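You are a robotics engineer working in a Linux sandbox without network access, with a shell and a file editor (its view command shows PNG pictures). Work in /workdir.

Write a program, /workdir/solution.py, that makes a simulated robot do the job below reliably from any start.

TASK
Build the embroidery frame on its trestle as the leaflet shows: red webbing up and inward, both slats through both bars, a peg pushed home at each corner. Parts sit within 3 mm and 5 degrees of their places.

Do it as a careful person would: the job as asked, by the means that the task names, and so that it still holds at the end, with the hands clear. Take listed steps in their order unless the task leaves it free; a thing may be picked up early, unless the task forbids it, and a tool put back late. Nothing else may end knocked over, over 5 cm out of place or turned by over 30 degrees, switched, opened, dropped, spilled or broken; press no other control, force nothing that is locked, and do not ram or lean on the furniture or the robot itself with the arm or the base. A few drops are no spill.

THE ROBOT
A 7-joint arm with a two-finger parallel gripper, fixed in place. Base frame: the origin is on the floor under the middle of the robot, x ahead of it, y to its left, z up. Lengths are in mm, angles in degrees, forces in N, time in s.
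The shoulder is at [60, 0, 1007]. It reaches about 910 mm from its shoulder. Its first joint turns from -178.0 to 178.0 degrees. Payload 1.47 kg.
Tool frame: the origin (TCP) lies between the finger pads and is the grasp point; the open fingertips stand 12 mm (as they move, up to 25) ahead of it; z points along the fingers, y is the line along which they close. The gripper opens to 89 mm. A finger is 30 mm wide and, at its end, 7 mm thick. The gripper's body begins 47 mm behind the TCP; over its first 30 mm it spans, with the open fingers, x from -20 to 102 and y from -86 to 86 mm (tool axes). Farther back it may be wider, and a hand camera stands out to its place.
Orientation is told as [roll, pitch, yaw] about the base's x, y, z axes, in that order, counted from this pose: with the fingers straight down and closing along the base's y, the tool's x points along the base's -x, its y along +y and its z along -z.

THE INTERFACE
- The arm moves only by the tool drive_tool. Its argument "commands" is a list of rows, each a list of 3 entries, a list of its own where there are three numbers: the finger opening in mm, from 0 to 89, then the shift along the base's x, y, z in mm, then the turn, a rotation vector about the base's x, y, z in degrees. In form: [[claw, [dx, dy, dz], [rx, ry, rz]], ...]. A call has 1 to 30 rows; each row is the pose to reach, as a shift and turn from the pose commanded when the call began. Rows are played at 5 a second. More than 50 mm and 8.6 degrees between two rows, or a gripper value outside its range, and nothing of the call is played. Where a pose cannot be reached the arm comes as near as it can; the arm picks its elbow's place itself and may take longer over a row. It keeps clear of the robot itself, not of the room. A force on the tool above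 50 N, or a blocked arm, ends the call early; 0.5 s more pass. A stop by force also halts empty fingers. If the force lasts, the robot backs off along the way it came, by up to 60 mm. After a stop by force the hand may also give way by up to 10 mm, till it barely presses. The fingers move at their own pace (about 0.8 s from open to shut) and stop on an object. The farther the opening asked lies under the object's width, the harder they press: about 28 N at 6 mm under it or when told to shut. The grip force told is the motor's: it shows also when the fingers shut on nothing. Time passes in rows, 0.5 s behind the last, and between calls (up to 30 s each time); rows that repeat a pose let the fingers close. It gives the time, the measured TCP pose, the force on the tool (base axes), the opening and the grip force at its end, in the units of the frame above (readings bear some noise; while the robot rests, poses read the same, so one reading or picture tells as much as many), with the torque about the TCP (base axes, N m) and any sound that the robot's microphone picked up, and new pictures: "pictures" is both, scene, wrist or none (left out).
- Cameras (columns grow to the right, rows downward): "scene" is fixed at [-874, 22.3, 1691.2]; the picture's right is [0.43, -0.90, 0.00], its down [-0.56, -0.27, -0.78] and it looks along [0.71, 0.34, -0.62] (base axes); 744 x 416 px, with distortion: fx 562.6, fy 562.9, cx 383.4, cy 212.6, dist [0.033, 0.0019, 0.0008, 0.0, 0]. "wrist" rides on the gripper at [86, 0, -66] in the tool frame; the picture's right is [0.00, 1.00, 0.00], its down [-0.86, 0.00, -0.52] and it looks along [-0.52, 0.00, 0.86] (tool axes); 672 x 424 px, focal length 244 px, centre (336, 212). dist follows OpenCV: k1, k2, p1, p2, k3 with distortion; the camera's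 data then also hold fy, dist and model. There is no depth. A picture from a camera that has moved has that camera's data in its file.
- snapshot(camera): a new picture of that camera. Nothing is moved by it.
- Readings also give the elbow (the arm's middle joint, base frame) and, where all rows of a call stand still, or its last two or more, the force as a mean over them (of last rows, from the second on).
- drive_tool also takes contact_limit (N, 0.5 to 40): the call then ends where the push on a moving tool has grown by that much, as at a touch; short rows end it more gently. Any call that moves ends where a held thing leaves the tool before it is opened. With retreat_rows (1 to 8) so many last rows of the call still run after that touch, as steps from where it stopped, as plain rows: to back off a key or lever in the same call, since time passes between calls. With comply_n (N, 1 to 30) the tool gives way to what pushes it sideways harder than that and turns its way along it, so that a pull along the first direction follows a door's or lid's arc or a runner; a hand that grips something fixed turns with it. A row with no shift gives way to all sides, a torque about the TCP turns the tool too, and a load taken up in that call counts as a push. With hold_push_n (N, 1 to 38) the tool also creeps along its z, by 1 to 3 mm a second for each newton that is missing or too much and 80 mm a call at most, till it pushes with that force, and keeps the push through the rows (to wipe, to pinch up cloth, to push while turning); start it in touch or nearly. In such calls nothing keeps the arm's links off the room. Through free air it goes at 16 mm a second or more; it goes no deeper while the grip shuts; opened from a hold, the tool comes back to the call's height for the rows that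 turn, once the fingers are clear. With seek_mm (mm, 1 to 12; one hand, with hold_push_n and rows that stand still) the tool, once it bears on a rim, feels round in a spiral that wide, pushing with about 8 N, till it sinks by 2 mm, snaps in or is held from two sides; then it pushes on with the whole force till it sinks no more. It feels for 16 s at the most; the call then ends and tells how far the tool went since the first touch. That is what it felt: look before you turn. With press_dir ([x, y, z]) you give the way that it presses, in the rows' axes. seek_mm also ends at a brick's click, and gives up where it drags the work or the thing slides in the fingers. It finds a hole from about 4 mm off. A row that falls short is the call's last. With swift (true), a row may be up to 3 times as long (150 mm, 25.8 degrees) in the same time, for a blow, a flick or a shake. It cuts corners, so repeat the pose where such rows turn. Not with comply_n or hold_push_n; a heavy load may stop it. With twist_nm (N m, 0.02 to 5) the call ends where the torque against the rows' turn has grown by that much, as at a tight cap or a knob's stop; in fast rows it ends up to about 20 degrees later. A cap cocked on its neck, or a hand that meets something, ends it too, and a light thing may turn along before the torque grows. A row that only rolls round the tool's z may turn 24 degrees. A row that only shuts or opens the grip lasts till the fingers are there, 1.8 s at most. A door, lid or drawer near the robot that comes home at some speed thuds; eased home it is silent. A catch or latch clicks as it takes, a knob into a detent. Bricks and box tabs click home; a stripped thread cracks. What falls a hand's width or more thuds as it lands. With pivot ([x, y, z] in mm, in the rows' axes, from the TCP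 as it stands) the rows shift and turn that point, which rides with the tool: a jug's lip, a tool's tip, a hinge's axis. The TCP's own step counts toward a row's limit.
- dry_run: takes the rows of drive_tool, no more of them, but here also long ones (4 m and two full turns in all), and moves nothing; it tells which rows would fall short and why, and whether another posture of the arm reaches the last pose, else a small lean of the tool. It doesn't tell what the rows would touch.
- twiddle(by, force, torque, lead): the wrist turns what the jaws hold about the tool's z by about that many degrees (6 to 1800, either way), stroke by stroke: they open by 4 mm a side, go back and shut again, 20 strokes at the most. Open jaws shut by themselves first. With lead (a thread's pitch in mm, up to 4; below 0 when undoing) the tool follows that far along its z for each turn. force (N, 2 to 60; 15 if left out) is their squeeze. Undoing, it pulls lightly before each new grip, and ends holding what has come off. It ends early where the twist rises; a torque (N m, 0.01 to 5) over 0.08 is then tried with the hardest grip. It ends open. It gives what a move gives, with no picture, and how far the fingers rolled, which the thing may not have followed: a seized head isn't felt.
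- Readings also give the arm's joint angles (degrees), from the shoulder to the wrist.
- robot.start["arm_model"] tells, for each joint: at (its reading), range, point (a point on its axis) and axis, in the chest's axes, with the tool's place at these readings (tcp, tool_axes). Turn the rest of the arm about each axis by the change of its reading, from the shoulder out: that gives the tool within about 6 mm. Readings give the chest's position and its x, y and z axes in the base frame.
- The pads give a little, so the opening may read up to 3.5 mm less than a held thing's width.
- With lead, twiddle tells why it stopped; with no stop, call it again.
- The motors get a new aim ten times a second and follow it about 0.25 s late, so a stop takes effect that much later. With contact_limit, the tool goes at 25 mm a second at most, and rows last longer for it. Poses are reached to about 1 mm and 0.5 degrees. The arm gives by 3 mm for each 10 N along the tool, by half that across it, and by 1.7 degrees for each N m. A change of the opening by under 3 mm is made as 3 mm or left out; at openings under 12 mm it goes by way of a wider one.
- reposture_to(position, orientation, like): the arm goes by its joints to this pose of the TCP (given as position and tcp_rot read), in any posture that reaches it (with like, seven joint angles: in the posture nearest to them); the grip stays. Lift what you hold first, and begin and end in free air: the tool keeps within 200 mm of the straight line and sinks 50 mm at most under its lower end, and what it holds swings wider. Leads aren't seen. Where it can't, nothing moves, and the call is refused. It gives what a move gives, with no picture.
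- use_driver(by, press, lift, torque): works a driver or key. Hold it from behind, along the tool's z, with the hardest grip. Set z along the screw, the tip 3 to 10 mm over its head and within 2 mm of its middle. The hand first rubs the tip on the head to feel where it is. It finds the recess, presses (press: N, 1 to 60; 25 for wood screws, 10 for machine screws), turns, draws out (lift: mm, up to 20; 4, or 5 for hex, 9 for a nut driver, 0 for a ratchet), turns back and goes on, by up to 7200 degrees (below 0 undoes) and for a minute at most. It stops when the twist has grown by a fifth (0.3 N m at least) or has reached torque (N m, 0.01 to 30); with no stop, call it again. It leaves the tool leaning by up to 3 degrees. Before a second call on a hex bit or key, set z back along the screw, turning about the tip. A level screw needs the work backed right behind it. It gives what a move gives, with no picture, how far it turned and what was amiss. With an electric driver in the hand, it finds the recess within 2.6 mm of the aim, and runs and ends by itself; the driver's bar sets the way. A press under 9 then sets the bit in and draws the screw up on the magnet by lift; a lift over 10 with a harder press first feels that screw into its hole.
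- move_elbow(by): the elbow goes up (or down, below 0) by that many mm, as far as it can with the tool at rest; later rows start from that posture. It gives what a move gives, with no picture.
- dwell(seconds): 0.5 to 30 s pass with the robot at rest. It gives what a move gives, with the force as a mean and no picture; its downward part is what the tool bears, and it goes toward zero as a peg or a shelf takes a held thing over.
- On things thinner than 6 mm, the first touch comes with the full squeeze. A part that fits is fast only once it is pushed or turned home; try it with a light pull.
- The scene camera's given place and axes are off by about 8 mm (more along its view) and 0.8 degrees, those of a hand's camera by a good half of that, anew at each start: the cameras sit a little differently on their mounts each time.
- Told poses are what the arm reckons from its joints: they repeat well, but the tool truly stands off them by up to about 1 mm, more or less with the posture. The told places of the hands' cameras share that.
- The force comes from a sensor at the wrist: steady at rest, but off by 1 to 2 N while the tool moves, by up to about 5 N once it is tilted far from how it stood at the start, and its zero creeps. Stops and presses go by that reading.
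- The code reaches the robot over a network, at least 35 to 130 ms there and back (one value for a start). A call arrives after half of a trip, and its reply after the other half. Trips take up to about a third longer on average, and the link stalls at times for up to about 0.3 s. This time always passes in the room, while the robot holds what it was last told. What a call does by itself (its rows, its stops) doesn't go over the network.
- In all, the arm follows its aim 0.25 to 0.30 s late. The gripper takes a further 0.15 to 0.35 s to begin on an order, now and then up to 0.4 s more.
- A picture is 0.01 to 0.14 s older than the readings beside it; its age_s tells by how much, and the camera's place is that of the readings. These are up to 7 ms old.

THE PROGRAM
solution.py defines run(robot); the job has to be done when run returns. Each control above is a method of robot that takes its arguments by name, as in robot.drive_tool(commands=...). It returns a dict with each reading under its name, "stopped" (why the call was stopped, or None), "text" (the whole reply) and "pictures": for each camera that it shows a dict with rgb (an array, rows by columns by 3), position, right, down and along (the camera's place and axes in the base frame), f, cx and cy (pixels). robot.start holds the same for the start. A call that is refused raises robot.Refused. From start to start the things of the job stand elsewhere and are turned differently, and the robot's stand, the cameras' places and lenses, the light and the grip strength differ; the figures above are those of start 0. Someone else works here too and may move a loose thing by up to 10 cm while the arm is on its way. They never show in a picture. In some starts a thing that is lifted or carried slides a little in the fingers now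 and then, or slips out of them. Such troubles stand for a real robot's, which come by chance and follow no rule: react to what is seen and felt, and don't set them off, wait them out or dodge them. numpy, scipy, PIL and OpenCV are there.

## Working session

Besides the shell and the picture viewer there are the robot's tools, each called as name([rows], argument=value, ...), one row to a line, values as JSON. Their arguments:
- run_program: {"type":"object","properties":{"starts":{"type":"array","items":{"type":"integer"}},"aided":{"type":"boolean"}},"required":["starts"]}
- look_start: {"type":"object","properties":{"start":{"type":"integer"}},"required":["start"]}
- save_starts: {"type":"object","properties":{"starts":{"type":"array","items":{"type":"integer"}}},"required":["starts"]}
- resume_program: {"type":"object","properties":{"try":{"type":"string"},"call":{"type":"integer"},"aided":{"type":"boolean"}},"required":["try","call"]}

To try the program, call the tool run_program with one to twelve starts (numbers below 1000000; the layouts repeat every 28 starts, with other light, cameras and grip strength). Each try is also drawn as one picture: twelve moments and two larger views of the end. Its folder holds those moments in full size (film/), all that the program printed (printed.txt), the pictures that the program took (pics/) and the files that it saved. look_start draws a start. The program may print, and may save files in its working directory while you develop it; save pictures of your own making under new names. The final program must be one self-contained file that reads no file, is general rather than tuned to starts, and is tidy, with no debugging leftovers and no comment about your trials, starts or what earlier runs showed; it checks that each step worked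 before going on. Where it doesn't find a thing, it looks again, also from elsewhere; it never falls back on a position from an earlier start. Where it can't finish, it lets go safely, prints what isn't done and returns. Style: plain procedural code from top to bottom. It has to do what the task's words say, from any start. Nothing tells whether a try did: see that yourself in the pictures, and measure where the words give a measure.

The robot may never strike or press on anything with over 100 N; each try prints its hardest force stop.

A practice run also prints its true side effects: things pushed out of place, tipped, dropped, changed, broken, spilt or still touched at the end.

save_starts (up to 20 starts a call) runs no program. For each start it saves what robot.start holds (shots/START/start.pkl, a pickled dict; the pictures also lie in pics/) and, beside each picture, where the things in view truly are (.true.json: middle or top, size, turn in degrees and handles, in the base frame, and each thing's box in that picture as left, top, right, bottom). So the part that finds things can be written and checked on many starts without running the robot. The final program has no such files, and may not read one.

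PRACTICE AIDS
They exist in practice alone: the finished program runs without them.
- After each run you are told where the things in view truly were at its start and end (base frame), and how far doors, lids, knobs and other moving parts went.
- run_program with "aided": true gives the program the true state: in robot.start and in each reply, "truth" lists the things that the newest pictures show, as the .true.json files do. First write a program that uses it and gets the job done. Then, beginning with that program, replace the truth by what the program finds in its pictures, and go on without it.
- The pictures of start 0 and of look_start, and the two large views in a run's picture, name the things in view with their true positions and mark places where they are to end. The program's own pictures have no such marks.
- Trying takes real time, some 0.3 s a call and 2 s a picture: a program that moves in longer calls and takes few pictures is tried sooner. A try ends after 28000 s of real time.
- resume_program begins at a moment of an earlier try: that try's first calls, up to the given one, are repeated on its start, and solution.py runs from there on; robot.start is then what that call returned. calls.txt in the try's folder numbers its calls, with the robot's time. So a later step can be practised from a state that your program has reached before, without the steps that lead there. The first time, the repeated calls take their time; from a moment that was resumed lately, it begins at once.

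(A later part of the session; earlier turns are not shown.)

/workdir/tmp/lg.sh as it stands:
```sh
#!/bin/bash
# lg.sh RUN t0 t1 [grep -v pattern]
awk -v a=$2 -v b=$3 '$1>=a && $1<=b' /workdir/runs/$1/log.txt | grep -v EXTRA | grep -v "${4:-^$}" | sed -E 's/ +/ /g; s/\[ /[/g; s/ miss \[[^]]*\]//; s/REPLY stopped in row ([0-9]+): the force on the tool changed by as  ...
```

```bash
cd /workdir; cat src/e_hold* src/f_bars* src/g_slats*
```

```text
# ---------------------------------------------------------------- holding things

HOVER = 85.0  # how high over a grasp the hand comes and goes


def crowding(T, gap, room, wanted):
    """A fault for the hand that comes down to pose T; it grows as the hand has less room than wanted."""
    own = T @ hand(gap)
    free = clearance(np.vstack([own, shift(z=30) @ own[len(HAND):]]), room)
    return 8 * max(0.0, 1 - free / wanted) ** 2 + (20 if free < 0 else 0)


def tried_before(T):
    """A fault for a grasp that has failed already."""
    return 3.0 * sum(distance < 10 and angle < 8 for distance, angle in (apart(T, old) for old in S["failed"]))


def on_trestle(P):
    x, y, _ = (inv(S["frame"]) @ P)[:3, 3]
    return abs(x) < 150 and abs(y) < 170


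def urgency(P):
    """A bonus for a part that has fallen onto the trestle or onto other things."""
    return 8 * on_trestle(P) + (0 if P[2, 3] < S["frame"][2, 3] + 18 else 3)


def pick(kind, P, grasp, gap, width, leeway):
    """Takes the part at pose P, with the tool at the pose grasp in the part's frame."""
    expected, covers = P, list(S["built"].values()) if kind == "slat" else []
    set_claw(gap)
    S["failed"].append(P @ grasp)
    travel(shift(z=HOVER) @ P @ grasp)
    for height in (33, 0):
        P, share = fit([look()], showing(kind, P), P, leeway, reach=10 if height else 6, covers=covers)
        if share < 0.5:
            raise Mishap("the %s is no longer where it was" % kind)
        T = shift(z=height) @ P @ grasp
        move(T, limit=4, step=5 if height else 3)
        if apart(S["tool"], T)[0] > (5 if kind == "slat" else 3.5):
            raise Mishap("the fingers met something above the %s" % kind)
    set_claw(0)
    if not -3.5 < S["gap"] - width < 1.5:
        raise Mishap("the %s isn't between the fingers" % kind)
    S["failed"].pop()
    pose = inv(S["tool"]) @ P
    pose[1, 3] = inv(grasp)[1, 3]
    S["held"] = {"kind": kind, "shape": SHAPES[kind], "pose": pose, "width": S["gap"], "from": P}
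    S["loose"][kind] = [T for T in S["loose"][kind] if apart(T, expected)[0] > 1]


def held_pose():
    return S["tool"] @ S["held"]["pose"]


def measure_held(view, leeway, covers=()):
    """Sees how the held part sits in the fingers now; it may have slid, swung or rolled."""
    held, pad = S["held"], shift(z=finger_tip(S["gap"]) - 8)
    swing = 12 if held["kind"] == "peg" else 4
    rolls = (0, -8, 8, -16, 16) if held["kind"] == "bar" else (0,)
    guesses = [view["tool"] @ shift(x, 0, z) @ pad @ turn(roll, angle) @ inv(pad) @ held["pose"]
               for x in (0, -7, 7) for angle in (0, -swing, swing) for z in (0, 4) for roll in rolls]
    T, share = best_fit([view], held["shape"], guesses, leeway, 0.88, reach=10, covers=covers)
    if share < 0.35:
        raise Mishap("the %s has shifted in the fingers" % held["kind"])
    held["pose"] = inv(view["tool"]) @ T
    return T


def carrying(T):
    """The tool's pose when the held part has pose T."""
    return T @ inv(S["held"]["pose"])


def bring(T, point=(0, 0, 0)):
    """Brings the held part to pose T, with this point of it placed most exactly."""
    move(carrying(T))
    miss = apply(T, point) - apply(held_pose(), point)
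    if np.linalg.norm(miss) > 0.6:
        move(shift(*miss) @ S["tool"])


def frame_seen(view, covers=()):
    """The trestle's pose as this picture shows it."""
    T, share = fit([view], TRESTLE, S["frame"], [0.7, 0.7, 0.3, 0.02, 0.02, 0.15], reach=4,
                   covers=list(S["built"].values()) + list(covers))
    return T if share > 0.5 else S["frame"]


def set_down(P):
    """Lays the held part down with pose P and takes the hand away."""
    travel(carrying(shift(z=70) @ P))
    move(carrying(shift(z=15) @ P), limit=4, step=5)
    move(carrying(shift(z=-1) @ P), limit=3, step=1.5)
    withdraw(S["gap"] + 7)


def lay_aside(ways, regrip=None):
    """Lays the held part down on a free place to the right of the trestle, and gives its pose there.

    Each way is (fault, a pose that tells how the part is turned, its height over
    the table). regrip gives, for a pose of the part, the grasp that is to follow.
    """
    shape, room, plans = S["held"]["shape"], above_table(obstacles()), []
    corners = np.vstack([corners for corners, _, _ in shape])
    for (fault, lying, height), x, y, yaw in itertools.product(
            ways, range(160, 340, 30), range(-100, 101, 50), range(0, 360, 30)):
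        P = shift(x, y) @ turn(z=yaw) @ turn(*rotvec(lying))
        spread = apply(P, corners)
        P = S["frame"] @ shift(z=height - spread[:, 2].min()) @ P
        free = clearance(blocks([(P, shape)]), room) if abs(spread[:, 1]).max() < 168 else 0
        if free > 12:
            poses = [carrying(P)] + ([regrip(P)] if regrip else [])
            plans.append((fault + max(0, 35 - free) / 5 + abs(y) / 100 + apart(P, held_pose())[1] / 90
                          + sum(crowding(T, S["gap"] + 10, room, 10) for T in poses), poses, P))
    P = easiest(plans)[1]
    if P is None:
        raise Mishap("there is no room to lay the %s down" % S["held"]["kind"])
    set_down(P)
    return P


# ---------------------------------------------------------------- the bars

def bar_place(side):
    """A bar's pose in its pockets, in the trestle's frame; its webbing points inward."""
    return shift(BAR_X * side, 0, LEVEL) @ turn(z=90 + 90 * side)


def bar_roll(P):
    """By how many degrees the face that lies on top is turned from the webbing's face."""
    return max((0, 90, 180, -90), key=lambda roll: (P @ turn(y=roll))[2, 2])


def plan_bar(bars):
    """Which bar goes to which side, and how it is gripped: from above, near its middle.

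    A bar that isn't the right way up, or can't get to its pockets, has no side.
    """
    plans = []
    free = [side for side in SIDES if BAR_NAMES[side] not in S["built"]]
    for P in bars:
        room, roll = obstacles(but=P), bar_roll(P)
        middle, width = {0: (4.5, 37), 90: (-0.5, 29), 180: (0, 28), -90: (0.5, 29)}[roll]
        for along, yaw, tilt, spare in itertools.product((0, -25, 25, -50, 50), (90, -90), (0, -15, 15), (17, 8)):
            grasp = (turn(y=roll) @ tool_pose((middle, along, BAR_HALF), yaw, tilt)
                     @ shift(z=11 + abs(tilt) / 5 - finger_tip(width)))
            fault = (crowding(P @ grasp, width + spare, room, 3) + tried_before(P @ grasp) - urgency(P)
                     + abs(along) / 25 + abs(tilt) / 15 + (17 - spare) / 12)
            hover = shift(z=HOVER) @ P @ grasp
            plans.append((fault + 12, [hover], (P, grasp, width + spare, width, None)))
            for side in free if roll == 0 else []:
                goal = S["frame"] @ bar_place(side)
                blocked = 50 * (clearance(blocks([(shift(z=12) @ goal, BAR)]), room) < 0)
                plans.append((fault + blocked + apart(P, goal)[1] / 180 + crowding(goal @ grasp, 54, room, 4),
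                              [hover, goal @ grasp], (P, grasp, width + spare, width, side)))
    plan = easiest(plans)[1]
    if plan is None:
        raise Mishap("no bar is within reach")
    return plan


def turn_bar_up(roll):
    """Lays the held bar down tipped past its edge, so that it drops onto the next face, toward upright."""
    tipped = [(0, turn(y=np.sign(roll) * 53 - roll), 0)] if roll else []
    lay_aside(tipped + [(15, turn(y=-roll), 0)])


def seat_bar(side):
    """Lowers the held bar into its two pockets."""
    leeway = [1, 3, 2, 2, 4, 0.4]
    travel(carrying(shift(z=75) @ S["frame"] @ bar_place(side)))
    measure_held(look(), leeway)
    bring(shift(z=22) @ S["frame"] @ bar_place(side))
    for x, y in ((0, 0), (0, 0), (1.2, 0), (-1.2, 0), (0, 1.2), (0, -1.2)):
        view = look()
        T = measure_held(view, leeway)
        goal = frame_seen(view, [(T, BAR)]) @ bar_place(side)
        bring(goal @ shift(x, y, 14))
        move(shift(z=-16) @ S["tool"], limit=7, step=2)
        if (inv(goal) @ held_pose())[2, 3] < 3.5:
            return
        rise(12)
    raise Mishap("the bar doesn't sink into its pockets")


def out_of_place(view, name, goal, shape):
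    """How far any corner of a bar or slat is from where it should be, as the picture shows it."""
    others = [thing for other, thing in S["built"].items() if other != name]
    goal = frame_seen(view, [(goal, shape)]) @ inv(S["frame"]) @ goal
    T, share = fit([view], shape, goal, [1.5, 1.5, 1, 0.4, 0.4, 0.3], reach=4, covers=others)
    return abs(apply(inv(goal) @ T, shape[0][0]) - shape[0][0]).max() if share > 0.55 else np.inf


def lay_bar():
    P, grasp, gap, width, side = plan_bar(survey("bar"))
    pick("bar", P, grasp, gap, width, [5, 5, 2, 1, 1, 2])
    rise(100)
    if side is None:
        return turn_bar_up(bar_roll(P))
    seat_bar(side)
    withdraw(54)
    view = look_from(apply(S["frame"], [40 * side, -20, 260]), heading(S["frame"][:3, 1]))
    if out_of_place(view, BAR_NAMES[side], S["frame"] @ bar_place(side), BAR) > 2.5:
        raise Mishap("the %s doesn't sit in its pockets" % BAR_NAMES[side])
    mark_built(BAR_NAMES[side], bar_place(side), BAR)


# ---------------------------------------------------------------- the slats

SLAT_TIP = (150, 0, 0)


def slat_place(row, way):
    """A slat's pose in the finished frame; its x runs the way it is pushed, to the right if way is 1."""
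    return shift(0, SLAT_Y * row, LEVEL) @ turn(z=90 - 90 * way)


def slat_grasp(along, tilt=0, depth=7.5):
    """The tool on a slat's edges, with the camera looking toward the leading tip."""
    T = tool_pose((along, 0, 0), 180, tilt) @ shift(x=15 * np.sign(tilt) * min(1, abs(tilt) / 25))
    return T @ shift(z=(-depth - apply(T, fingers(24)[0][0])[:, 2].min()) / T[2, 2])


def plan_slat(slats, row):
    """Which slat is taken, by which end it leads, how it is gripped, and from which side it goes in.

    A slat that has to be laid down and gripped anew has no side.
    """
    plans = []
    for P, end in itertools.product(slats, (0, 180)):
        room, P = obstacles(but=P), P @ turn(z=end)
        starts = {way: S["frame"] @ slat_place(row, way) @ shift(x=-286) for way in SIDES}
        starts = {way: T for way, T in starts.items() if clearance(blocks([(T, SLAT)]), room) > 4}
        for along, tilt, depth in itertools.product((-10, 10, 30, -40, -70), (0, 10, 20, -10, -20), (7.5, 3.2)):
            grasp = slat_grasp(along, tilt, depth)
            fault = (crowding(P @ grasp, 34, room, 2) + tried_before(P @ grasp) - urgency(P)
                     + abs(along + 10) / 15 + abs(tilt) / 7 + (7.5 - depth) / 2)
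            hover = shift(z=HOVER) @ P @ grasp
            plans.append((fault + 18, [hover], (P, grasp, None)))
            for way, start in starts.items() if along > -50 else []:
                plans.append((fault + crowding(start @ grasp, 24, room, 8) + 1.5 * (way < 0),
                              [hover, start @ shift(-4, 0, 65) @ grasp], (P, grasp, way)))
    plan = easiest(plans)[1]
    if plan is None:
        raise Mishap("no slat is within reach")
    return plan


def slat_position(goal):
    """How far along its line the held slat is from its place."""
    return (inv(goal) @ held_pose())[0, 3]


def slide(goal, until, step=4.0):
    """Pushes the held slat along its line. Tells whether it went."""
    return move(shift(*goal[:3, 0] * (until - slat_position(goal))) @ S["tool"], limit=6, step=step)


def draw_out():
    """Pulls the held slat's end out of a mortise, if it has been left hanging in one."""
    T = held_pose()
    for end in SIDES:
        (x, y, z), middle = apply(inv(S["frame"]) @ T, [[150 * end, 0, 0], [0, 0, 0]])
        if abs(x) < 128 and abs(middle[0]) > 180 and abs(abs(y) - SLAT_Y) < 10 and abs(z - LEVEL) < 10:
            move(shift(*T[:3, 0] * end * (abs(x) - 138)) @ S["tool"], limit=8, step=4)


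def enter_mortise(row, way, mouth):
    """Puts the held slat's tip into the mortise whose mouth lies this far along its line."""
    before, bars = mouth - 157, [S["built"][name] for name in BAR_NAMES.values()]
    for y, z in ((0, 0), (0, 0), (0, 1.8), (0, -1.8), (2.5, 0), (-2.5, 0), (0, 3.5), (0, -3.5)):
        view = look()
        T = measure_held(view, [3, 0.5, 1.5, 1, 1.5, 0.4], covers=bars[::way][:mouth > 0])
        goal = frame_seen(view, [(T, SLAT)]) @ slat_place(row, way)
        bring(goal @ shift(before, y, z), SLAT_TIP)
        if slide(goal, before + 20, step=1.5):
            return goal
        slide(goal, before - 2)
    raise Mishap("the slat doesn't find its mortise")


def let_slat_go():
    T = held_pose()
    withdraw(34)
    return T


def begin_slat(row):
    """Takes a slat and pushes it through the first bar. Gives its pose, or None if it was only laid aside."""
    P, grasp, way = plan_slat(survey("slat"), row)
    pick("slat", P, grasp, 34, 24, [5, 5, 2, 1, 1, 2])
    draw_out()
    rise(90)
    if way is None:
        lay_aside([(0, np.eye(4), 0)])
        return None
    goal = S["frame"] @ slat_place(row, way)
    travel(carrying(goal @ shift(-290, 0, 65)))
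    measure_held(look(), [3, 0.5, 1.5, 1, 1.5, 0.4])
    bring(goal @ shift(x=-286))
    goal = enter_mortise(row, way, -BAR_X - BAR_HALF)
    S["held"]["from"] = None
    S["begun"].add(SLAT_NAMES[row])
    front = max(apply(inv(S["held"]["pose"]), corners)[:, 0].max() for corners, _, _ in fingers(24)[:4])
    if not slide(goal, -BAR_X - BAR_HALF - 4 - front):
        raise Mishap("the slat sticks in the first bar")
    return let_slat_go()


def find_threaded(row):
    """The pose of the slat that reaches through a bar in this row, or None if there is none."""
    bars, line = [S["built"][name] for name in BAR_NAMES.values()], S["frame"] @ slat_place(row, 1)
    set_claw(89)
    view = look_from(apply(line, [0, -60 * row, 250]), heading(line[:3, 1]))
    pattern = [("part", 3.5, [((-150, 150), (-11, 11), 1)] + [((152 * i, 190 * i), (-11, 11), -1) for i in SIDES])]
    T = search(view, line, (230, 9), pattern, [-2, 0, 2], covers=bars)[0][1]
    T, share = best_fit([view], SLAT, [T @ shift(x) for x in (0, -10, 10, -20, 20)], [8, 2, 2, 0.5, 2, 1],
                        reach=6, covers=bars)
    at, aside, height = (inv(line) @ T)[:3, 3]
    if share < 0.55 or abs(at) > 200 or abs(aside) > 8 or abs(height) > 12:
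        return None
    return T @ turn(z=180 * (at > 0))


def push_on(row, way, T):
    """Takes the threaded slat between the bars and pushes it on, as far as the fingers have room."""
    goal, bars = S["frame"] @ slat_place(row, way), [S["built"][name] for name in BAR_NAMES.values()]
    at = (inv(goal) @ T)[0, 3]
    along = np.clip(at / 2, -67, 67) - at
    pick("slat", T, slat_grasp(along), 34, 24, [2, 1, 1, 0.3, 1, 0.7])
    S["held"]["from"], until = None, min(0, 69 - along)
    if at < -48:
        measure_held(look(), [2, 0.5, 1, 1, 1, 0.4], bars)
        if not move(carrying(goal @ shift(x=min(until, max(at, -63)))), limit=8, step=4):
            raise Mishap("the slat sticks in the first bar")
        if until < -42:
            return let_slat_go()
        enter_mortise(row, way, BAR_X - BAR_HALF)
    if not slide(goal, until):
        raise Mishap("the slat sticks in the bars")
    view = look()
    T = measure_held(view, [2, 0.5, 1, 1, 1, 0.4], bars)
    goal = frame_seen(view, [(T, SLAT)]) @ slat_place(row, way)
    if abs(slat_position(goal) - until) > 0.6:
        slide(goal, until, step=1)
    return let_slat_go()


def thread_slat(row):
    T = find_threaded(row) if SLAT_NAMES[row] in S["begun"] else None
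    if T is None:
        S["begun"].discard(SLAT_NAMES[row])
        T = begin_slat(row)
    if T is None:
        return
    way = 1 if T[:3, 0] @ S["frame"][:3, 0] > 0 else -1
    for _ in range(4):
        T = push_on(row, way, T)
        view = look()
        T, share = fit([view], SLAT, T, [4, 1, 1, 0.5, 1, 0.7], reach=10, covers=list(S["built"].values()))
        off = (inv(frame_seen(view, [(T, SLAT)]) @ slat_place(row, way)) @ T)[:3, 3]
        if share > 0.6 and abs(off[0]) < 1.2 and abs(off).max() < 2.5:
            return mark_built(SLAT_NAMES[row], slat_place(row, 1), SLAT)
    raise Mishap("the %s isn't in its place" % SLAT_NAMES[row])
```

```bash
cd /workdir; cat src/h_pegs* src/y_run* src/z_debug*
```

```text
# ---------------------------------------------------------------- the pegs

PEG_POINT = (0, 0, -42)


def peg_place(corner, out=0.0, yaw=0.0):
    """A peg's pose in the trestle's frame, when it stands out by so much from being home."""
    return shift(BAR_X * corner[0], SLAT_Y * corner[1], LEVEL + BAR_HALF + PEG_HEAD / 2 + out) @ turn(z=yaw)


def low_grasp(point, under, yaw, tilt, width, aside=0.0):
    """The tool with a point between its pads, near their low corner, and its fingertips so far under the point."""
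    low_corner = np.sign(tilt) * max(0, 15 - 3.2 / max(1e-3, np.sin(np.radians(abs(tilt)))))
    T = tool_pose(point, yaw, tilt) @ shift(x=low_corner + aside)
    lowest = apply(T, fingers(width)[0][0])[:, 2].min()
    return T @ shift(z=(max(S["frame"][2, 3] + 0.3, point[2] - under) - lowest) / T[2, 2])


def peg_grasps(P):
    """Ways to grip a peg: (fault, tool pose, width, whether the peg can go straight to its hole).

    A lying peg is gripped across its head, from end to end or across its shaft.
    """
    if upright(P):
        return [(abs(tilt) / 20, tool_pose(P[:3, 3], yaw, tilt) @ shift(z=6 - finger_tip(15)), 15, True)
                for yaw in range(0, 360, 30) for tilt in (0, 15, 28)]
    back, (head, middle, shaft) = heading(P[:3, 2]), apply(P, np.outer([0, -17, -26], UP))
    level = bool(abs(P[2, 2]) < 0.12)
    under = 10 if level and head[2] < S["frame"][2, 3] + 10 else 6.5
    grasps = [(abs(tilt + 20) / 10, low_grasp(head, under, back, tilt, 15), 15, P[2, 2] > -0.12)
              for tilt in (-18, -25, -10)]
    for yaw in (back, back + 180):
        for tilt in (-20, 0, 12, 22, 30, 36):
            fault = 4 + abs(tilt) / 30
            grasps += [(fault, low_grasp(head, under, yaw, tilt, 15), 15, False),
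                       (fault + 1.5, low_grasp(shaft, under, yaw, tilt, 6), 6, False)]
            grasps += [(fault + 1, low_grasp(middle, under, yaw + 90, tilt, 50), 50, False)] * level
        for side in SIDES:
            grasps += [(4.5, low_grasp(head, under, yaw, 0, 15, 11 * side), 15, False)]
            grasps += [(5.5 + abs(skew) / 10, low_grasp(middle, under, yaw + 90 + skew, 0, 50, aside * side), 50, False)
                       for skew, aside in ((0, 9.5), (10, 7), (-10, 7))] * level
    return grasps


def plan_peg(P, now=None):
    """The fault of the best way to grip a peg at pose P, and that way; the peg may still lie elsewhere now."""
    room, plans = above_table(obstacles(but=P if now is None else now)), []
    for fault, T, width, direct in peg_grasps(P):
        for spare in (12, 7):
            plans.append((fault + (12 - spare) / 6 + crowding(T, width + spare, room, 3) + tried_before(T),
                          [T, shift(z=HOVER) @ T], (inv(P) @ T, width + spare, width, direct)))
    return easiest(plans)


def triangulate_peg(view, P):
    """The pose of a peg that may lean or lie on other things, from this picture and one from the side."""
    pixel, table = project(view, P, [[0, 0, 0]]), S["frame"][2, 3]
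    heads = [on_plane(view, pixel, table + z)[0] for z in np.arange(7.5, 105, 4)]
    inward = S["frame"][:3, 3] - heads[5]
    views = [view, look_from(heads[5] + turn(z=heading(inward))[:3, 0] * 70 + [0, 0, 180])]
    P, share = fit(views, showing("peg", P), P, peg_leeway(P), reach=4)
    if share < 0.75:
        poses = peg_poses(heads, range(-90, 50, 15))
        possible = (poses @ [*PEG_POINT, 1])[:, 2] > table - 4
        T = likeliest_peg(views, poses[possible])
        T, better = fit(views, showing("peg", T), T, [4, 4, 4, 8, 8, 0.01], reach=6)
        P = T if better > max(0.45, share) else P
    return P


def inspect_peg(P):
    """The peg near pose P as seen from close above it."""
    set_claw(89)
    view = look_from(P[:3, 3] + [0, 0, 190])
    for i, old in enumerate(S["loose"]["block"]):
        T, share = fit([view], BLOCK, old, [3, 3, 0.5, 0.1, 0.1, 2])
        S["loose"]["block"][i] = T if share > 0.6 else old
    seen = sorted(find_pegs(view), key=lambda T: apart(T, P)[0])
    S["loose"]["peg"] = seen + [T for T in S["loose"]["peg"] if apart(T, P)[0] > 1
                                and all(apart(T, other)[0] > 14 for other in seen)]
    if not seen:
        raise Mishap("the peg is no longer where it was")
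    P, share = fit([view], showing("peg", seen[0]), seen[0], peg_leeway(seen[0]), reach=4)
    if share < 0.7 or on_trestle(P) or any(apart(P, T)[0] < 40 for T in S["failed"]):
        P = triangulate_peg(view, P)
    S["loose"]["peg"][0] = P
    return P


def rake_peg(P):
    """Pushes a peg that is too hemmed in to be gripped along its length, with the shut fingers."""
    room, plans = above_table(obstacles(but=P)), []
    for (way, rear), distance in itertools.product(((1, -42), (-1, 8)), (40, 70, 100, 130)):
        toward = heading(way * P[:3, 2])
        forward = turn(z=toward)[:3, 0]
        goal = shift(*forward * distance) @ P
        swept = blocks([(shift(*forward * along) @ P, PEG) for along in np.linspace(0, distance, 5)])
        if clearance(swept, room) < -3 or (inv(S["frame"]) @ goal)[1, 3] < -150:
            continue
        then = distance / 40 + min(40, plan_peg(goal, P)[0])
        for (yaw, tilt), aside in itertools.product(((180, 0), (180, 15), (180, 30), (0, 0), (0, -15)), range(-9, 10, 3)):
            start = low_grasp(apply(P, [0, 0, rear]) - 22 * forward, 5.5, toward + yaw, tilt, 0) @ shift(y=aside)
            poses = [shift(*forward * along) @ start for along in np.linspace(0, distance + abs(rear) + 5, 4)]
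            fault = then + abs(tilt) / 30 + abs(aside) / 6 + max(crowding(T, 0, room, 2) for T in poses)
            plans.append((fault, [start, poses[-1]], (start, poses[-1], goal)))
    plan = easiest(plans)[1]
    if plan is None:
        raise Mishap("a peg is out of reach")
    start, end, goal = plan
    set_claw(0)
    travel(shift(z=HOVER) @ start)
    move(start, limit=4, step=3)
    if apart(S["tool"], start)[0] > 3.5:
        raise Mishap("the fingers met something beside the peg")
    move(end, limit=5, step=5)
    withdraw(0)
    S["loose"]["peg"] = [goal if T is P else T for T in S["loose"]["peg"]]
    return goal


def plan_corner():
    """Which corner the held peg goes to, from which side, and how deep the fingers let it in."""
    room, own, plans = obstacles(), hand(S["gap"] + 10), []
    for corner, yaw in itertools.product(PEG_NAMES, range(0, 360, 15)):
        if PEG_NAMES[corner] not in S["built"]:
            for out in (8, 12, 16, 19, 22):
                T = carrying(S["frame"] @ peg_place(corner, out, yaw))
                if clearance(T @ own, room) > 1:
                    fault = out / 8 + 5 * (clearance(T @ own[:len(HAND)], room) < 15) - corner[1]
                    plans.append((fault, [T, shift(z=65) @ T], (corner, yaw, out)))
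                    break
    plan = easiest(plans)[1]
    if plan is None:
        raise Mishap("the peg can't reach a corner in this grip")
    return plan


def hole_seen(view, corner, covers):
    """The trestle's pose as the bar at this corner shows it in the picture."""
    place = bar_place(corner[0])
    others = [thing for name, thing in S["built"].items() if name in PEG_NAMES.values()]
    T, share = fit([view], BAR, S["frame"] @ place, [1.5, 1.5, 0.4, 0.1, 0.1, 0.2], reach=6, covers=others + covers)
    return T @ inv(place) if share > 0.5 else S["frame"]


def insert_peg(corner, yaw, out):
    """Puts the held peg's point into the hole at a corner and lowers it as far as the fingers allow."""
    beside = S["frame"] @ shift(y=20 * corner[1])  # here the point shows against plain wood
    hole = (S["frame"] @ peg_place(corner, -PEG_HEAD / 2), [(rings([(5, 0)]), None, None)])
    travel(carrying(beside @ peg_place(corner, 85, yaw)))
    for x, y in ((0, 0), (0, 0), (1.5, 0), (-1.5, 0), (0, 1.5), (0, -1.5)):
        move(carrying(beside @ peg_place(corner, 46, yaw)))
        measure_held(look(), [2, 0.7, 2, 1.5, 6, 0.01])
        S["begun"].add(PEG_NAMES[corner])
        bring(S["frame"] @ peg_place(corner, 43, yaw), PEG_POINT)
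        view = look()
        T = measure_held(view, [1, 0.5, 1, 1, 1, 0.01], [hole])
        frame = hole_seen(view, corner, [(T, PEG)])
        bring(frame @ shift(x, y) @ peg_place(corner, 38, yaw), PEG_POINT)
        move(shift(z=out - 38) @ S["tool"], limit=10, step=1.2)
        height = (inv(frame @ peg_place(corner)) @ held_pose())[2, 3]
        if height < 26:
            return withdraw(27)
        rise(46 - height)
    raise Mishap("the peg doesn't find its hole")


def see_peg(view, corner):
    """How far the peg at a corner stands out from being home; infinity if there is none."""
    fits = [fit([view], PEG[:1], S["frame"] @ peg_place(corner, out), [1, 1, 3, 1, 1, 0.01], reach=4)
            for out in (0, 6, 12, 18, 24)]
    T, share = max(fits, key=lambda result: result[1])
    return (inv(S["frame"] @ peg_place(corner)) @ T)[2, 3] if share > 0.55 else np.inf


def press_peg(corner):
    """Pushes the peg at a corner home with the shut fingers."""
    name, top = PEG_NAMES[corner], apply(S["frame"] @ peg_place(corner), [0, 0, PEG_HEAD / 2])
    room, plans = obstacles(), []
    for yaw, tilt in itertools.product(range(0, 360, 30), (0, 8, 16)):
        T = tool_pose(top, yaw, tilt) @ shift(z=-finger_tip(0))
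        plans.append((tilt / 4 + crowding(T, 0, room, 12), [T], T))
    T = easiest(plans)[1]
    if T is None:
        raise Mishap("the %s is out of reach" % name)
    set_claw(0)
    travel(shift(z=70) @ T)
    move(shift(z=45) @ T)
    out = see_peg(look(), corner)
    for _ in range(3):
        if out > 30:
            S["begun"].discard(name)
            raise Mishap("the %s isn't in its hole" % name)
        move(shift(z=out + 5) @ T)
        move(shift(z=-24) @ T, limit=30, step=1.5)
        felt = S["tool"][2, 3] - T[2, 3]
        move(shift(z=45) @ T)
        out = see_peg(look(), corner)
        if felt < 1.5 and out < 2:
            rise(50)
            return mark_built(name, peg_place(corner), PEG)
    raise Mishap("the %s doesn't go home" % name)


def fit_peg():
    """Takes the handiest peg to a corner; one that is awkward to grip is first laid on a better place."""
    for corner, name in PEG_NAMES.items():
        if name in S["begun"]:
            return press_peg(corner)
    P = min(survey("peg"), key=lambda T: plan_peg(T)[0] - urgency(T))
    for _ in range(3):
        P = inspect_peg(P)
        fault, plan = plan_peg(P)
        if fault > 25:
            P = rake_peg(P)
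            continue
        grasp, gap, width, direct = plan
        pick("peg", P, grasp, gap, width, peg_leeway(P))
        rise(max(30, S["frame"][2, 3] + 115 - S["tool"][2, 3]))
        if direct:
            # The peg is round, so its y may be taken as the line along which the fingers close.
            held, spin = S["held"], turn(z=heading(S["held"]["pose"][1]) - 90)
            held["pose"], held["from"] = held["pose"] @ spin, held["from"] @ spin
            corner, yaw, out = plan_corner()
            insert_peg(corner, yaw, out)
            return press_peg(corner)
        P = lay_aside([(0, turn(x=90), 0)], lambda P: peg_grasps(P)[0][1])
        S["loose"]["peg"].append(P)


# ---------------------------------------------------------------- the job

def let_go():
    """Puts down what the hand holds, where it was taken if that can be done, and takes the hand clear."""
    held = S["held"]
    if held and held["from"] is not None:
        P, held["from"] = held["from"], None
        rise(40)
        return set_down(P)
    if S["claw"] == 0 and S["gap"] > 3:
        move(shift(z=S["frame"][2, 3] - S["tool"][2, 3]) @ S["tool"], limit=3, step=2)
    withdraw(S["gap"] + 10)


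def check_frame():
    """Looks at the parts that have been placed, and gives the names of those that no picture shows in place."""
    doubted = list(S["built"])
    set_claw(89)
    for eye in ((0, -20, 280), (-70, -60, 250), (70, 30, 250)):
        if doubted:
            view = look_from(apply(S["frame"], eye), heading(S["frame"][:3, 1]))
            fine = [name for corner, name in PEG_NAMES.items() if name in doubted and see_peg(view, corner) < 4]
            fine += [name for name in doubted if name not in PEG_NAMES.values()
                     and out_of_place(view, name, *S["built"][name]) < 3]
            doubted = [name for name in doubted if name not in fine]
    return doubted


def reopen(name):
    """Counts a part as missing again, unless a later part locks it where it is."""
    row = name.split()[0]
    later = [other for other in [*S["built"], *S["begun"]]
             if name.endswith("bar") and other.endswith("slat")
             or name.endswith("slat") and other.endswith("peg") and other.startswith(row)]
    if not later:
        del S["built"][name]
        S["begun"].add(name)


def next_step():
    name = missing()[0]
    if name in BAR_NAMES.values():
        lay_bar()
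    elif name in SLAT_NAMES.values():
        thread_slat(-1 if name == SLAT_NAMES[-1] else 1)
    else:
        fit_peg()


def run(robot):
    S.clear()
    S.update(robot=robot, found=False, held=None, claw=89.0, built={}, begun=set(), failed=[],
             loose={"bar": [], "slat": [], "peg": [], "block": []})
    learn_arm(robot.start)
    note(robot.start)
    S["lens"] = apply(inv(S["tool"]), robot.start["pictures"]["wrist"]["position"])
    upset, doubted, fewest, setbacks = False, [], len(missing()), 0
    while setbacks < 12:
        try:
            if upset:
                let_go()
            if not S["found"]:
                find_trestle()
            if upset or not missing():
                doubted = check_frame()
                for name in reversed(doubted):
                    reopen(name)
            upset = False
            if not missing():
                break
            next_step()
        except (Mishap, robot.Refused) as trouble:
            print("Trying again: %s" % trouble)
            upset = True
        setbacks = 0 if len(missing()) < fewest else setbacks + 1
        fewest = min(fewest, len(missing()))
    for _ in range(3):
        try:
            if upset:
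                let_go()
            upset = False
        except (Mishap, robot.Refused):
            continue
    undone = missing() + [name for name in doubted if name in S["built"]]
    print("Not seen in place: %s." % ", ".join(undone) if undone else "The frame is built.")


# ================================================================ DEBUG (not in the final program)
import time as _time, traceback as _tb, pickle as _pk
np.set_printoptions(precision=2, suppress=True, linewidth=200)
_log = []
_n = [0]
def _six(T): return np.r_[T[:3, 3], rotvec(T)]
def _loc(T): return _six(inv(S["frame"]) @ T) if "frame" in S else _six(T)
def L(*a):
    with open("log.txt", "a") as f: print("%5.0f" % S.get("clock", 0), *a, file=f)
def _wrap(name, after):
    f = globals()[name]
    def g(*a, **k):
        r = f(*a, **k); after(r, *a, **k); return r
    globals()[name] = g
def _name(shape): return next((k for k, v in list(SHAPES.items()) + [("trestle", TRESTLE)] if v is shape), "other")
_note = note
def note(reply):
    S["clock"] = reply["clock"]; S["calls"] = S.get("calls", 0) + 1
    if reply.get("stopped") or "out of reach" in reply.get("text", "") or "sound" in reply.get("text", ""):
        L("  REPLY", reply.get("stopped"), "|", reply["text"][:260].replace("\n", " "))
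    if reply.get("heard"): L("  HEARD", reply["heard"])
    if reply.get("pictures") and reply.get("truth"): S["truth"] = reply["truth"]
    return _note(reply)
def _on_look(v):
    _n[0] += 1; v["id"] = _n[0]
    _pk.dump({k: (x if k != "rgb" else np.clip(x * 125 + .5, 0, 255).astype(np.uint8)) for k, x in v.items()} | {"S": {k: x for k, x in S.items() if k != "robot"}}, open("v%03d.pkl" % _n[0], "wb"))
    L("look", _n[0], "tool", _loc(v["tool"] @ inv(DOWN)), "gap", S["gap"])
_wrap("look", _on_look)
_depth = [0]
def _on_fit(r, views, shape, T, leeway, **k):
    if not _depth[0]:
        L("  fit", _name(shape), [v.get("id") for v in views], "share %.2f" % r[1], _loc(r[0]), "moved", _six(inv(T) @ r[0]), *(["mount", _six(S["mount"])] if k.get("calibrate") else []))
        with open("fits.pkl", "ab") as f: _pk.dump(([v.get("id") for v in views], _name(shape), T, r[0], leeway, k, S["mount"]), f)
_wrap("fit", _on_fit)
def _quiet(name):
    f = globals()[name]
    def g(*a, **k):
        _depth[0] += 1
        try: r = f(*a, **k)
        finally: _depth[0] -= 1
        L(" ", name, a[1:], [_loc(T).round(0).astype(int).tolist() for T in r]); return r
    globals()[name] = g
_quiet("find_parts"); _quiet("find_pegs")
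_wrap("find_leaflet", lambda r, v: L("  leaflet", None if r is None else _loc(r)))
_wrap("move", lambda r, T, limit=None, step=0: L("  move", r, "limit", limit, _loc(S["tool"])[:3], "miss", _six(inv(S["frame"]) @ S["tool"] @ inv(T) @ S["frame"])[3:], _loc(S["tool"])[:3] - _loc(T)[:3], "F", S["force"], S["joints"].round(0).astype(int)))
_wrap("reposture", lambda r, T, like: L("  reposture", _loc(S["tool"])[:3], S["joints"].round(0).astype(int), "like off", abs(S["joints"] - like).max().round(0)))
_wrap("rake_peg", lambda r, P: L("DRAGGED", _loc(P), _loc(r)))
_wrap("go_straight", lambda r, T: L("  GO_STRAIGHT", r))
_wrap("go_by_joints", lambda r, T: r or L("  NO JOINT WAY", _loc(T)))
_wrap("set_claw", lambda r, g: L("  claw", g, S["gap"], "F", S["force"]))
_wrap("easiest", lambda r, plans: L("  easiest %.2f of %d" % (r[0], len(plans))))
_Minit = Mishap.__init__
def _minit(self, *a):
    _Minit(self, *a); L("MISHAP", *a); S.setdefault("mishaps", []).append("%.0f %s" % (S.get("clock", 0), a[0][:50]))
Mishap.__init__ = _minit
import os as _os, json as _json
_drops = []
try: _drops = _json.load(open("/workdir/tmp/drops.json")).get(_os.getcwd().split("start")[-1], [])
except Exception: pass
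_picks = {}
def _on_pick(r, kind, *a):
    _picks[kind] = _picks.get(kind, 0) + 1; S["since"] = 0; L("PICKED", kind, _picks[kind])
_wrap("pick", _on_pick)
def _maybe_drop(*a, **k):
    if S.get("held"):
        S["since"] += 1; kind = S["held"]["kind"]
        for d in _drops:
            if d[:3] == [kind, _picks[kind], S["since"]]:
                L("PROVOKED DROP", d, _loc(held_pose()))
                if len(d) > 3:
                    T = S["frame"] @ shift(*d[3][:3]) @ turn(z=d[3][5]) @ turn(*d[3][3:5], 0)
                    S["since"] = 1000; travel(carrying(T))
                S["robot"].drive_tool(commands=[[min(89, S["gap"] + 14), [0, 0, 0], [0, 0, 0]]])
                note(S["robot"].drive_tool(commands=[[0, [0, 0, 0], [0, 0, 0]]]))
_wrap("move", _maybe_drop); _wrap("reposture", _maybe_drop)
_wrap("check_frame", lambda r: L("CHECK doubted", r))
_wrap("out_of_place", lambda r, v, name, *a: L("  out_of_place", name, r))
_wrap("triangulate_peg", lambda r, v, P: L("  triangulated", _loc(P), _loc(r)))
_wrap("find_fallen", lambda r, v, kind: L("  find_fallen", kind, [_loc(T).round(0).astype(int).tolist() for T in r]))
def _quiet_one(name, show):
    f = globals()[name]
    def g(*a, **k):
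        _depth[0] += 1
        try: r = f(*a, **k)
        finally: _depth[0] -= 1
        L(" ", name, *show(r, *a)); return r
    globals()[name] = g
_quiet_one("see_peg", lambda r, v, c: (c, "%.1f" % r))
if _os.path.exists("/workdir/tmp/resume.txt"):
    def find_trestle():
        old = _pk.load(open("/workdir/runs/" + open("/workdir/tmp/resume.txt").read().strip(), "rb"))["S"]
        S.update({k: old[k] for k in ("frame", "mount", "fixed", "loose", "begun", "found", "lens", "claw")})
        S["built"] = {n: (T, SHAPES[n.split()[-1]]) for n, (T, _) in old["built"].items()}
_run = run
def run(robot):
    t = _time.process_time()
    try: _run(robot)
    except Exception:
        L(_tb.format_exc()); print(_tb.format_exc()[-300:])
    print("calls", S.get("calls"), "looks", _n[0], "cpu %.0f" % (_time.process_time() - t), [m.split()[0] for m in S.get("mishaps", [])])
```

```bash
cd /workdir; W=190 tmp/lg.sh 021_start34 760 900 | head -90
```

```text
 761 claw 0 49.9 F [0.1 -0.8 0.5]
 761 PICKED peg 1
 763 move True [330.65 74.86 114.4 ] [-0.64 0.35 -0.7 ] F [-0.4 -0.6 0.2] [1 54 19 57 -16 72 -109]
 763 easiest 0.13 of 343
 766 reposture [270.72 17.42 92.98] [11 35 2 91 -2 54 -121] like off 2.0
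 769 move True limit 4 [271.09 17.21 37.98] [0.07 0.04 -0.12] F [0.2 -0.6 0.8] [10 40 2 93 -2 48 -121]
 772 move True limit 3 [271.17 16.86 23.08] [0.14 -0.32 0.98] F [-0.4 -0.8 2.2] [11 41 2 93 -2 46 -121]
 773 claw 56.9 56.9 F [0.1 -0.8 0.7]
 775 move True [270.63 16.08 150.28] [-0.28 -0.71 0.2 ] F [-0.3 -0.8 0.3] [10 31 3 88 -2 62 -121]
 776 claw 89 88.8 F [-0.2 -0.7 0.4]
 776 easiest 0.05 of 90
 778 reposture [330.55 -99.3 278.19] [-3 1 -4 115 33 49 -71] like off 5.0
 779 look 7 tool [330.26 -99.44 277.99 24.26 24.31 -87.44] gap 88.8
 779 find_parts ('block',) [[374, 60, 15, 0, 0, 176]]
 779 find_pegs () [[280, 0, 8, 90, 0, 0]]
 779 easiest 0.26 of 110
 780 claw 89 88.8 F [-0.1 -1.1 0.1]
 780 easiest 1.59 of 88
 784 reposture [241.01 2.73 96.07] [24 26 -2 110 -44 43 104] like off 1.0
 785 look 8 tool [240.66 2.52 95.57 -47.01 2.03 169.45] gap 88.8
 785 fit block [8] share 1.00 [374.01 58.94 14.69 0.09 0.08 176.17] moved [-0.55 0.64 0.09 -0.01 0. -0.02]
 785 find_pegs () [[281, -1, 8, 90, 0, 0]]
 785 fit peg [8] share 1.00 [280.76 -0.6 7.58 90.03 0.05 0.08] moved [0.01 -0. 0.02 0.01 0.03 0. ]
 785 easiest 0.26 of 110
 787 claw 27 26.4 F [-0.5 -0.9 0.9]
 789 reposture [280.67 -2.74 112.78] [7 23 1 111 19 33 128] like off 0.0
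 790 look 9 tool [280.6 -2.39 113.28 13.98 -14.13 89.35] gap 26.4
 790 fit peg [9] share 1.00 [280.25 0.12 7.59 90.25 0.08 0.11] moved [-0.51 0.02 -0.72 0.22 0.04 -0. ]
 793 move True limit 4 [280.41 -1.75 61.78] [0.17 0.1 0.36] F [0.1 -1. 0.2] [6 29 3 112 22 26 124]
 794 look 10 tool [280.34 -1.82 61.68 14.59 -14.14 89.27] gap 26.4
 794 fit peg [10] share 1.00 [280.43 -0.18 7.58 90.55 -0.06 -0.04] moved [0.18 -0.01 0.29 0.31 -0.18 -0. ]
 797 move True limit 4 [280.84 -2.45 28.48] [0.42 -0.2 0.08] F [-0.4 -1.6 1.2] [5 33 4 112 24 22 122]
 798 claw 0 14.4 F [-0.3 -1. 0.5]
 798 PICKED peg 2
 800 move True [279.97 -2.88 114.68] [-0.85 -0.42 -0.4 ] F [0. -1.2 0.1] [8 23 0 112 21 32 127]
 800 easiest 3.23 of 22
 804 reposture [84.16 9.78 172.22] [13 20 5 104 30 70 -12] like off 1.0
 806 REPLY the held thing left the tool; the commanded pose is now the measured one | clock: 806.3 position: [383.7, 288.8, 883.1] tcp_rot: [-21.3, 40.7, -74.9] ft_force: [1.6, -0.6, -3.5] f
 806 HEARD thud
 806 MISHAP the peg has slipped out of the fingers
 808 claw 10.0 10.1 F [1.4 -1.3 -1. ]
 809 move True [-11.14 -59.81 165.99] [0.43 -0.09 0.11] F [1.2 -1.3 -1.3] [15 12 4 119 40 76 -113]
 810 move True [-11.56 -59.81 165.79] [-0.42 0. -0.2 ] F [1. -1.3 -0.9] [15 12 4 119 40 76 -113]
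 812 claw 89 88.8 F [1. -1.2 -1. ]
 812 easiest 0.91 of 89
 814 reposture [20.26 -53.89 178.9 ] [26 -11 3 145 45 32 -82] like off 0.0
 814 look 11 tool [20.12 -53.89 178.8 16.04 28.05 -58.3 ] gap 88.8
 814 see_peg (1, -1) -0.3
 814 see_peg (-1, 1) 0.2
 814 see_peg (1, 1) 0.3
 814 fit trestle [11] share 0.98 [-0.32 0.18 -0.01 0. 0. -0.01] moved [-0.32 0.18 -0.01 0. 0. -0.01]
 814 fit bar [11] share 0.78 [-110.18 0.61 47.91 0.05 -0.02 -0.02] moved [0.14 0.41 -0.08 0.04 -0.02 -0.01]
 814 out_of_place left bar 0.4212391994465463
 814 fit trestle [11] share 0.98 [-0.32 0.18 -0.01 0. 0. -0.01] moved [-0.32 0.18 -0.01 0. 0. -0.01]
 814 fit bar [11] share 0.95 [110.22 0.64 48.04 0.44 -0.01 -179.94] moved [-0.53 -0.48 0.05 0.01 0.28 0.07]
 814 out_of_place right bar 0.7765349022092103
 814 fit trestle [11] share 0.98 [-0.32 0.18 -0.01 0. 0. -0.01] moved [-0.32 0.18 -0.01 0. 0. -0.01]
 814 fit slat [11] share 0.96 [-0.28 -99.29 47.67 -0.04 -0.04 0.01] moved [0.05 0.53 -0.32 -0.04 -0.04 0.02]
 814 out_of_place near slat 0.5905705509405976
 814 fit trestle [11] share 0.98 [-0.32 0.18 -0.01 0. 0. -0.01] moved [-0.32 0.18 -0.01 0. 0. -0.01]
 814 fit slat [11] share 1.00 [-0.33 100.82 47.77 0.02 -0.06 -0.05] moved [-0.03 0.64 -0.22 0.02 -0.06 -0.04]
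 814 out_of_place far slat 0.7475613167771193
 814 CHECK doubted []
 816 claw 89 88.8 F [0.3 -1.3 0. ]
 816 easiest 0.05 of 90
 817 reposture [331.68 -100.71 278.49] [7 1 -14 115 33 49 -71] like off 14.0
 818 look 12 tool [330.48 -99.23 278.89 24.42 24.16 -87.49] gap 88.8
 818 find_parts ('block',) [[373, 60, 15, 0, 0, 176]]
 818 find_pegs () []
 818 easiest 0.02 of 90
 821 reposture [-249.64 -100.22 298.82] [59 -28 16 141 -12 39 38] like off 2.0
 822 look 13 tool [-249.36 -99.8 298.92 24.32 24.12 -87.68] gap 88.8
 822 find_parts ('block',) []
 822 find_pegs () [[-146, 19, 7, 88, -22, -22]]
 822 easiest 302.57 of 110
 823 claw 89 88.8 F [0.2 -1.3 0.2]
 823 easiest 4.07 of 72
 825 reposture [-132.03 -55.47 119.26] [56 0 -1 139 0 33 0] like off 1.0
 826 look 14 tool [-132.53 -55.54 119.66 5.69 6.71 -80.2 ] gap 88.8
 826 fit block [14] share 0.00 [373.16 59.75 14.58 0.09 0.1 176.15] moved [0. 0. 0. -0. -0. 0.]
 826 find_pegs () [[-146, 19, 7, 88, -22, -22]]
 826 fit peg [14] share 1.00 [-146.29 19.15 7.45 88.02 -22.37 -22.33] moved [0. -0. -0. 0.02 0. -0. ]
 826 easiest 3.07 of 90
 828 reposture [-74.42 -65.49 129.17] [52 -4 -4 142 -1 34 1] like off 5.0
 829 look 15 tool [-73.35 -65.42 129.37 6.46 6.36 -87.69] gap 88.8
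 829 fit peg [14, 15] share 0.69 [-146.34 19.07 7.49 88. -22.39 -22.35] moved [-0.01 0.04 0.09 -0.02 -0.03 -0. ]
 829 fit peg [14, 15] share 0.65 [-146.44 18.91 6.11 106.04 -26.35 -19.91] moved [-0.03 -1.03 0.91 -11.6 -1.49 -0.05]
 829 triangulated [-146.29 19.15 7.45 88.02 -22.37 -22.33] [-146.34 19.07 7.49 88. -22.39 -22.35]
 829 easiest 302.57 of 110
 829 easiest 44.51 of 110
```

```bash
cd /workdir; W=190 tmp/lg.sh 021_start34 829 880 "see_peg|fit trestle|out_of|fit bar|fit slat" | grep -v "easiest" | head -50; python3 tmp/show.py 021_start34 1.3 14 15
```

```text
 829 look 15 tool [-73.35 -65.42 129.37 6.46 6.36 -87.69] gap 88.8
 829 fit peg [14, 15] share 0.69 [-146.34 19.07 7.49 88. -22.39 -22.35] moved [-0.01 0.04 0.09 -0.02 -0.03 -0. ]
 829 fit peg [14, 15] share 0.65 [-146.44 18.91 6.11 106.04 -26.35 -19.91] moved [-0.03 -1.03 0.91 -11.6 -1.49 -0.05]
 829 triangulated [-146.29 19.15 7.45 88.02 -22.37 -22.33] [-146.34 19.07 7.49 88. -22.39 -22.35]
 833 claw 0 0.0 F [-0.2 -0.9 0.4]
 836 reposture [-123.52 79.79 111.56] [48 27 4 100 -2 53 -144] like off 3.0
 839 TOUCH row 11
 839 move False limit 4 [-123.72 79.58 86.06] [-0.04 -0.02 59.74] F [0. -0.9 0.9] [48 30 4 101 -2 50 -143]
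 839 MISHAP the fingers met something beside the peg
 841 claw 10.0 9.6 F [-0.5 -0.1 3. ]
 842 move True [-124.1 79.22 148.46] [0.57 -0.99 -1.5 ] F [0.1 -1. 0.5] [47 24 5 98 -2 58 -143]
 843 claw 89 88.8 F [0.2 -1. 0.5]
 846 reposture [19.62 -53.11 178.2 ] [27 -11 2 145 46 32 -82] like off 1.0
 848 look 16 tool [20.54 -53.61 178.4 16.34 28.25 -58.49] gap 88.8
 848 see_peg (1, -1) -0.5
 848 see_peg (-1, 1) 0.0
 848 see_peg (1, 1) 0.1
 848 fit trestle [16] share 0.98 [-0.32 0.22 -0.13 -0. 0. -0.02] moved [-0.32 0.22 -0.13 -0. 0. -0.02]
 848 fit bar [16] share 0.77 [-110.18 0.66 47.66 0.03 -0.03 -0.01] moved [0.14 0.39 -0.21 0.03 -0.03 0.01]
 848 out_of_place left bar 0.40373476613712
 848 fit trestle [16] share 0.98 [-0.32 0.22 -0.13 -0. 0. -0.02] moved [-0.32 0.22 -0.13 -0. 0. -0.02]
 848 fit bar [16] share 0.95 [110.23 0.65 47.88 0.62 -0.06 -179.98] moved [-0.54 -0.48 0.01 0.04 0.4 0.05]
 848 out_of_place right bar 0.7694918381623417
 848 fit trestle [16] share 0.98 [-0.32 0.22 -0.13 -0. 0. -0.02] moved [-0.32 0.22 -0.13 -0. 0. -0.02]
 848 fit slat [16] share 0.96 [-0.28 -99.26 47.51 -0.03 -0.07 0.02] moved [0.07 0.52 -0.37 -0.03 -0.08 0.05]
 848 out_of_place near slat 0.6465124370572362
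 848 fit trestle [16] share 0.98 [-0.32 0.22 -0.13 -0. 0. -0.02] moved [-0.32 0.22 -0.13 -0. 0. -0.02]
 848 fit slat [16] share 1.00 [-0.25 100.83 47.56 0.04 -0.04 -0.05] moved [0.02 0.61 -0.32 0.04 -0.04 -0.02]
 848 out_of_place far slat 0.6748346169498856
 848 CHECK doubted []
 849 claw 89 88.8 F [0.1 -1.1 -0.5]
 852 reposture [330.12 -98.59 278.19] [8 1 -15 115 33 49 -71] like off 15.0
 853 look 17 tool [330.97 -99.16 278.19 24.45 24.29 -87.55] gap 88.8
 853 find_parts ('block',) [[373, 59, 15, 0, 0, 176]]
 853 find_pegs () []
 856 reposture [-249.71 -99.31 298.22] [59 -28 16 141 -12 39 38] like off 2.0
 857 look 18 tool [-249.92 -99.23 298.42 24.32 24.27 -87.63] gap 88.8
 857 find_parts ('block',) []
 857 find_pegs () [[-146, 19, 7, 88, -22, -22]]
 858 claw 89 88.8 F [0. -1.5 -0.1]
 860 reposture [-132.39 -55.26 119.36] [56 0 -1 139 0 33 0] like off 1.0
 861 look 19 tool [-132.95 -55.4 119.46 5.69 6.71 -80.2 ] gap 88.8
 861 fit block [19] share 0.00 [373.43 59.49 14.58 0.11 0.1 176.16] moved [0. 0. 0. 0. -0. 0.]
 861 find_pegs () [[-146, 19, 7, 88, -22, -22]]
 861 fit peg [19] share 1.00 [-146.28 19.12 7.47 88.16 -22.37 -22.27] moved [-0. 0. 0. 0.08 -0.01 -0. ]
 862 reposture [-72.72 -65.35 129.98] [52 -5 -4 142 0 34 0] like off 5.0
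 863 look 20 tool [-73.5 -65.28 129.47 6.38 6.44 -87.68] gap 88.8
 863 fit peg [19, 20] share 0.69 [-146.34 19.14 7.53 88.14 -22.49 -22.39] moved [-0.07 0.07 0.01 0. -0.15 0. ]
 863 fit peg [19, 20] share 0.64 [-146.32 18.96 8.36 133.19 -32.17 -13.14] moved [0.04 0.75 -0.53 1.31 -0.27 0. ]
 863 triangulated [-146.28 19.12 7.47 88.16 -22.37 -22.27] [-146.34 19.14 7.53 88.14 -22.49 -22.39]
```

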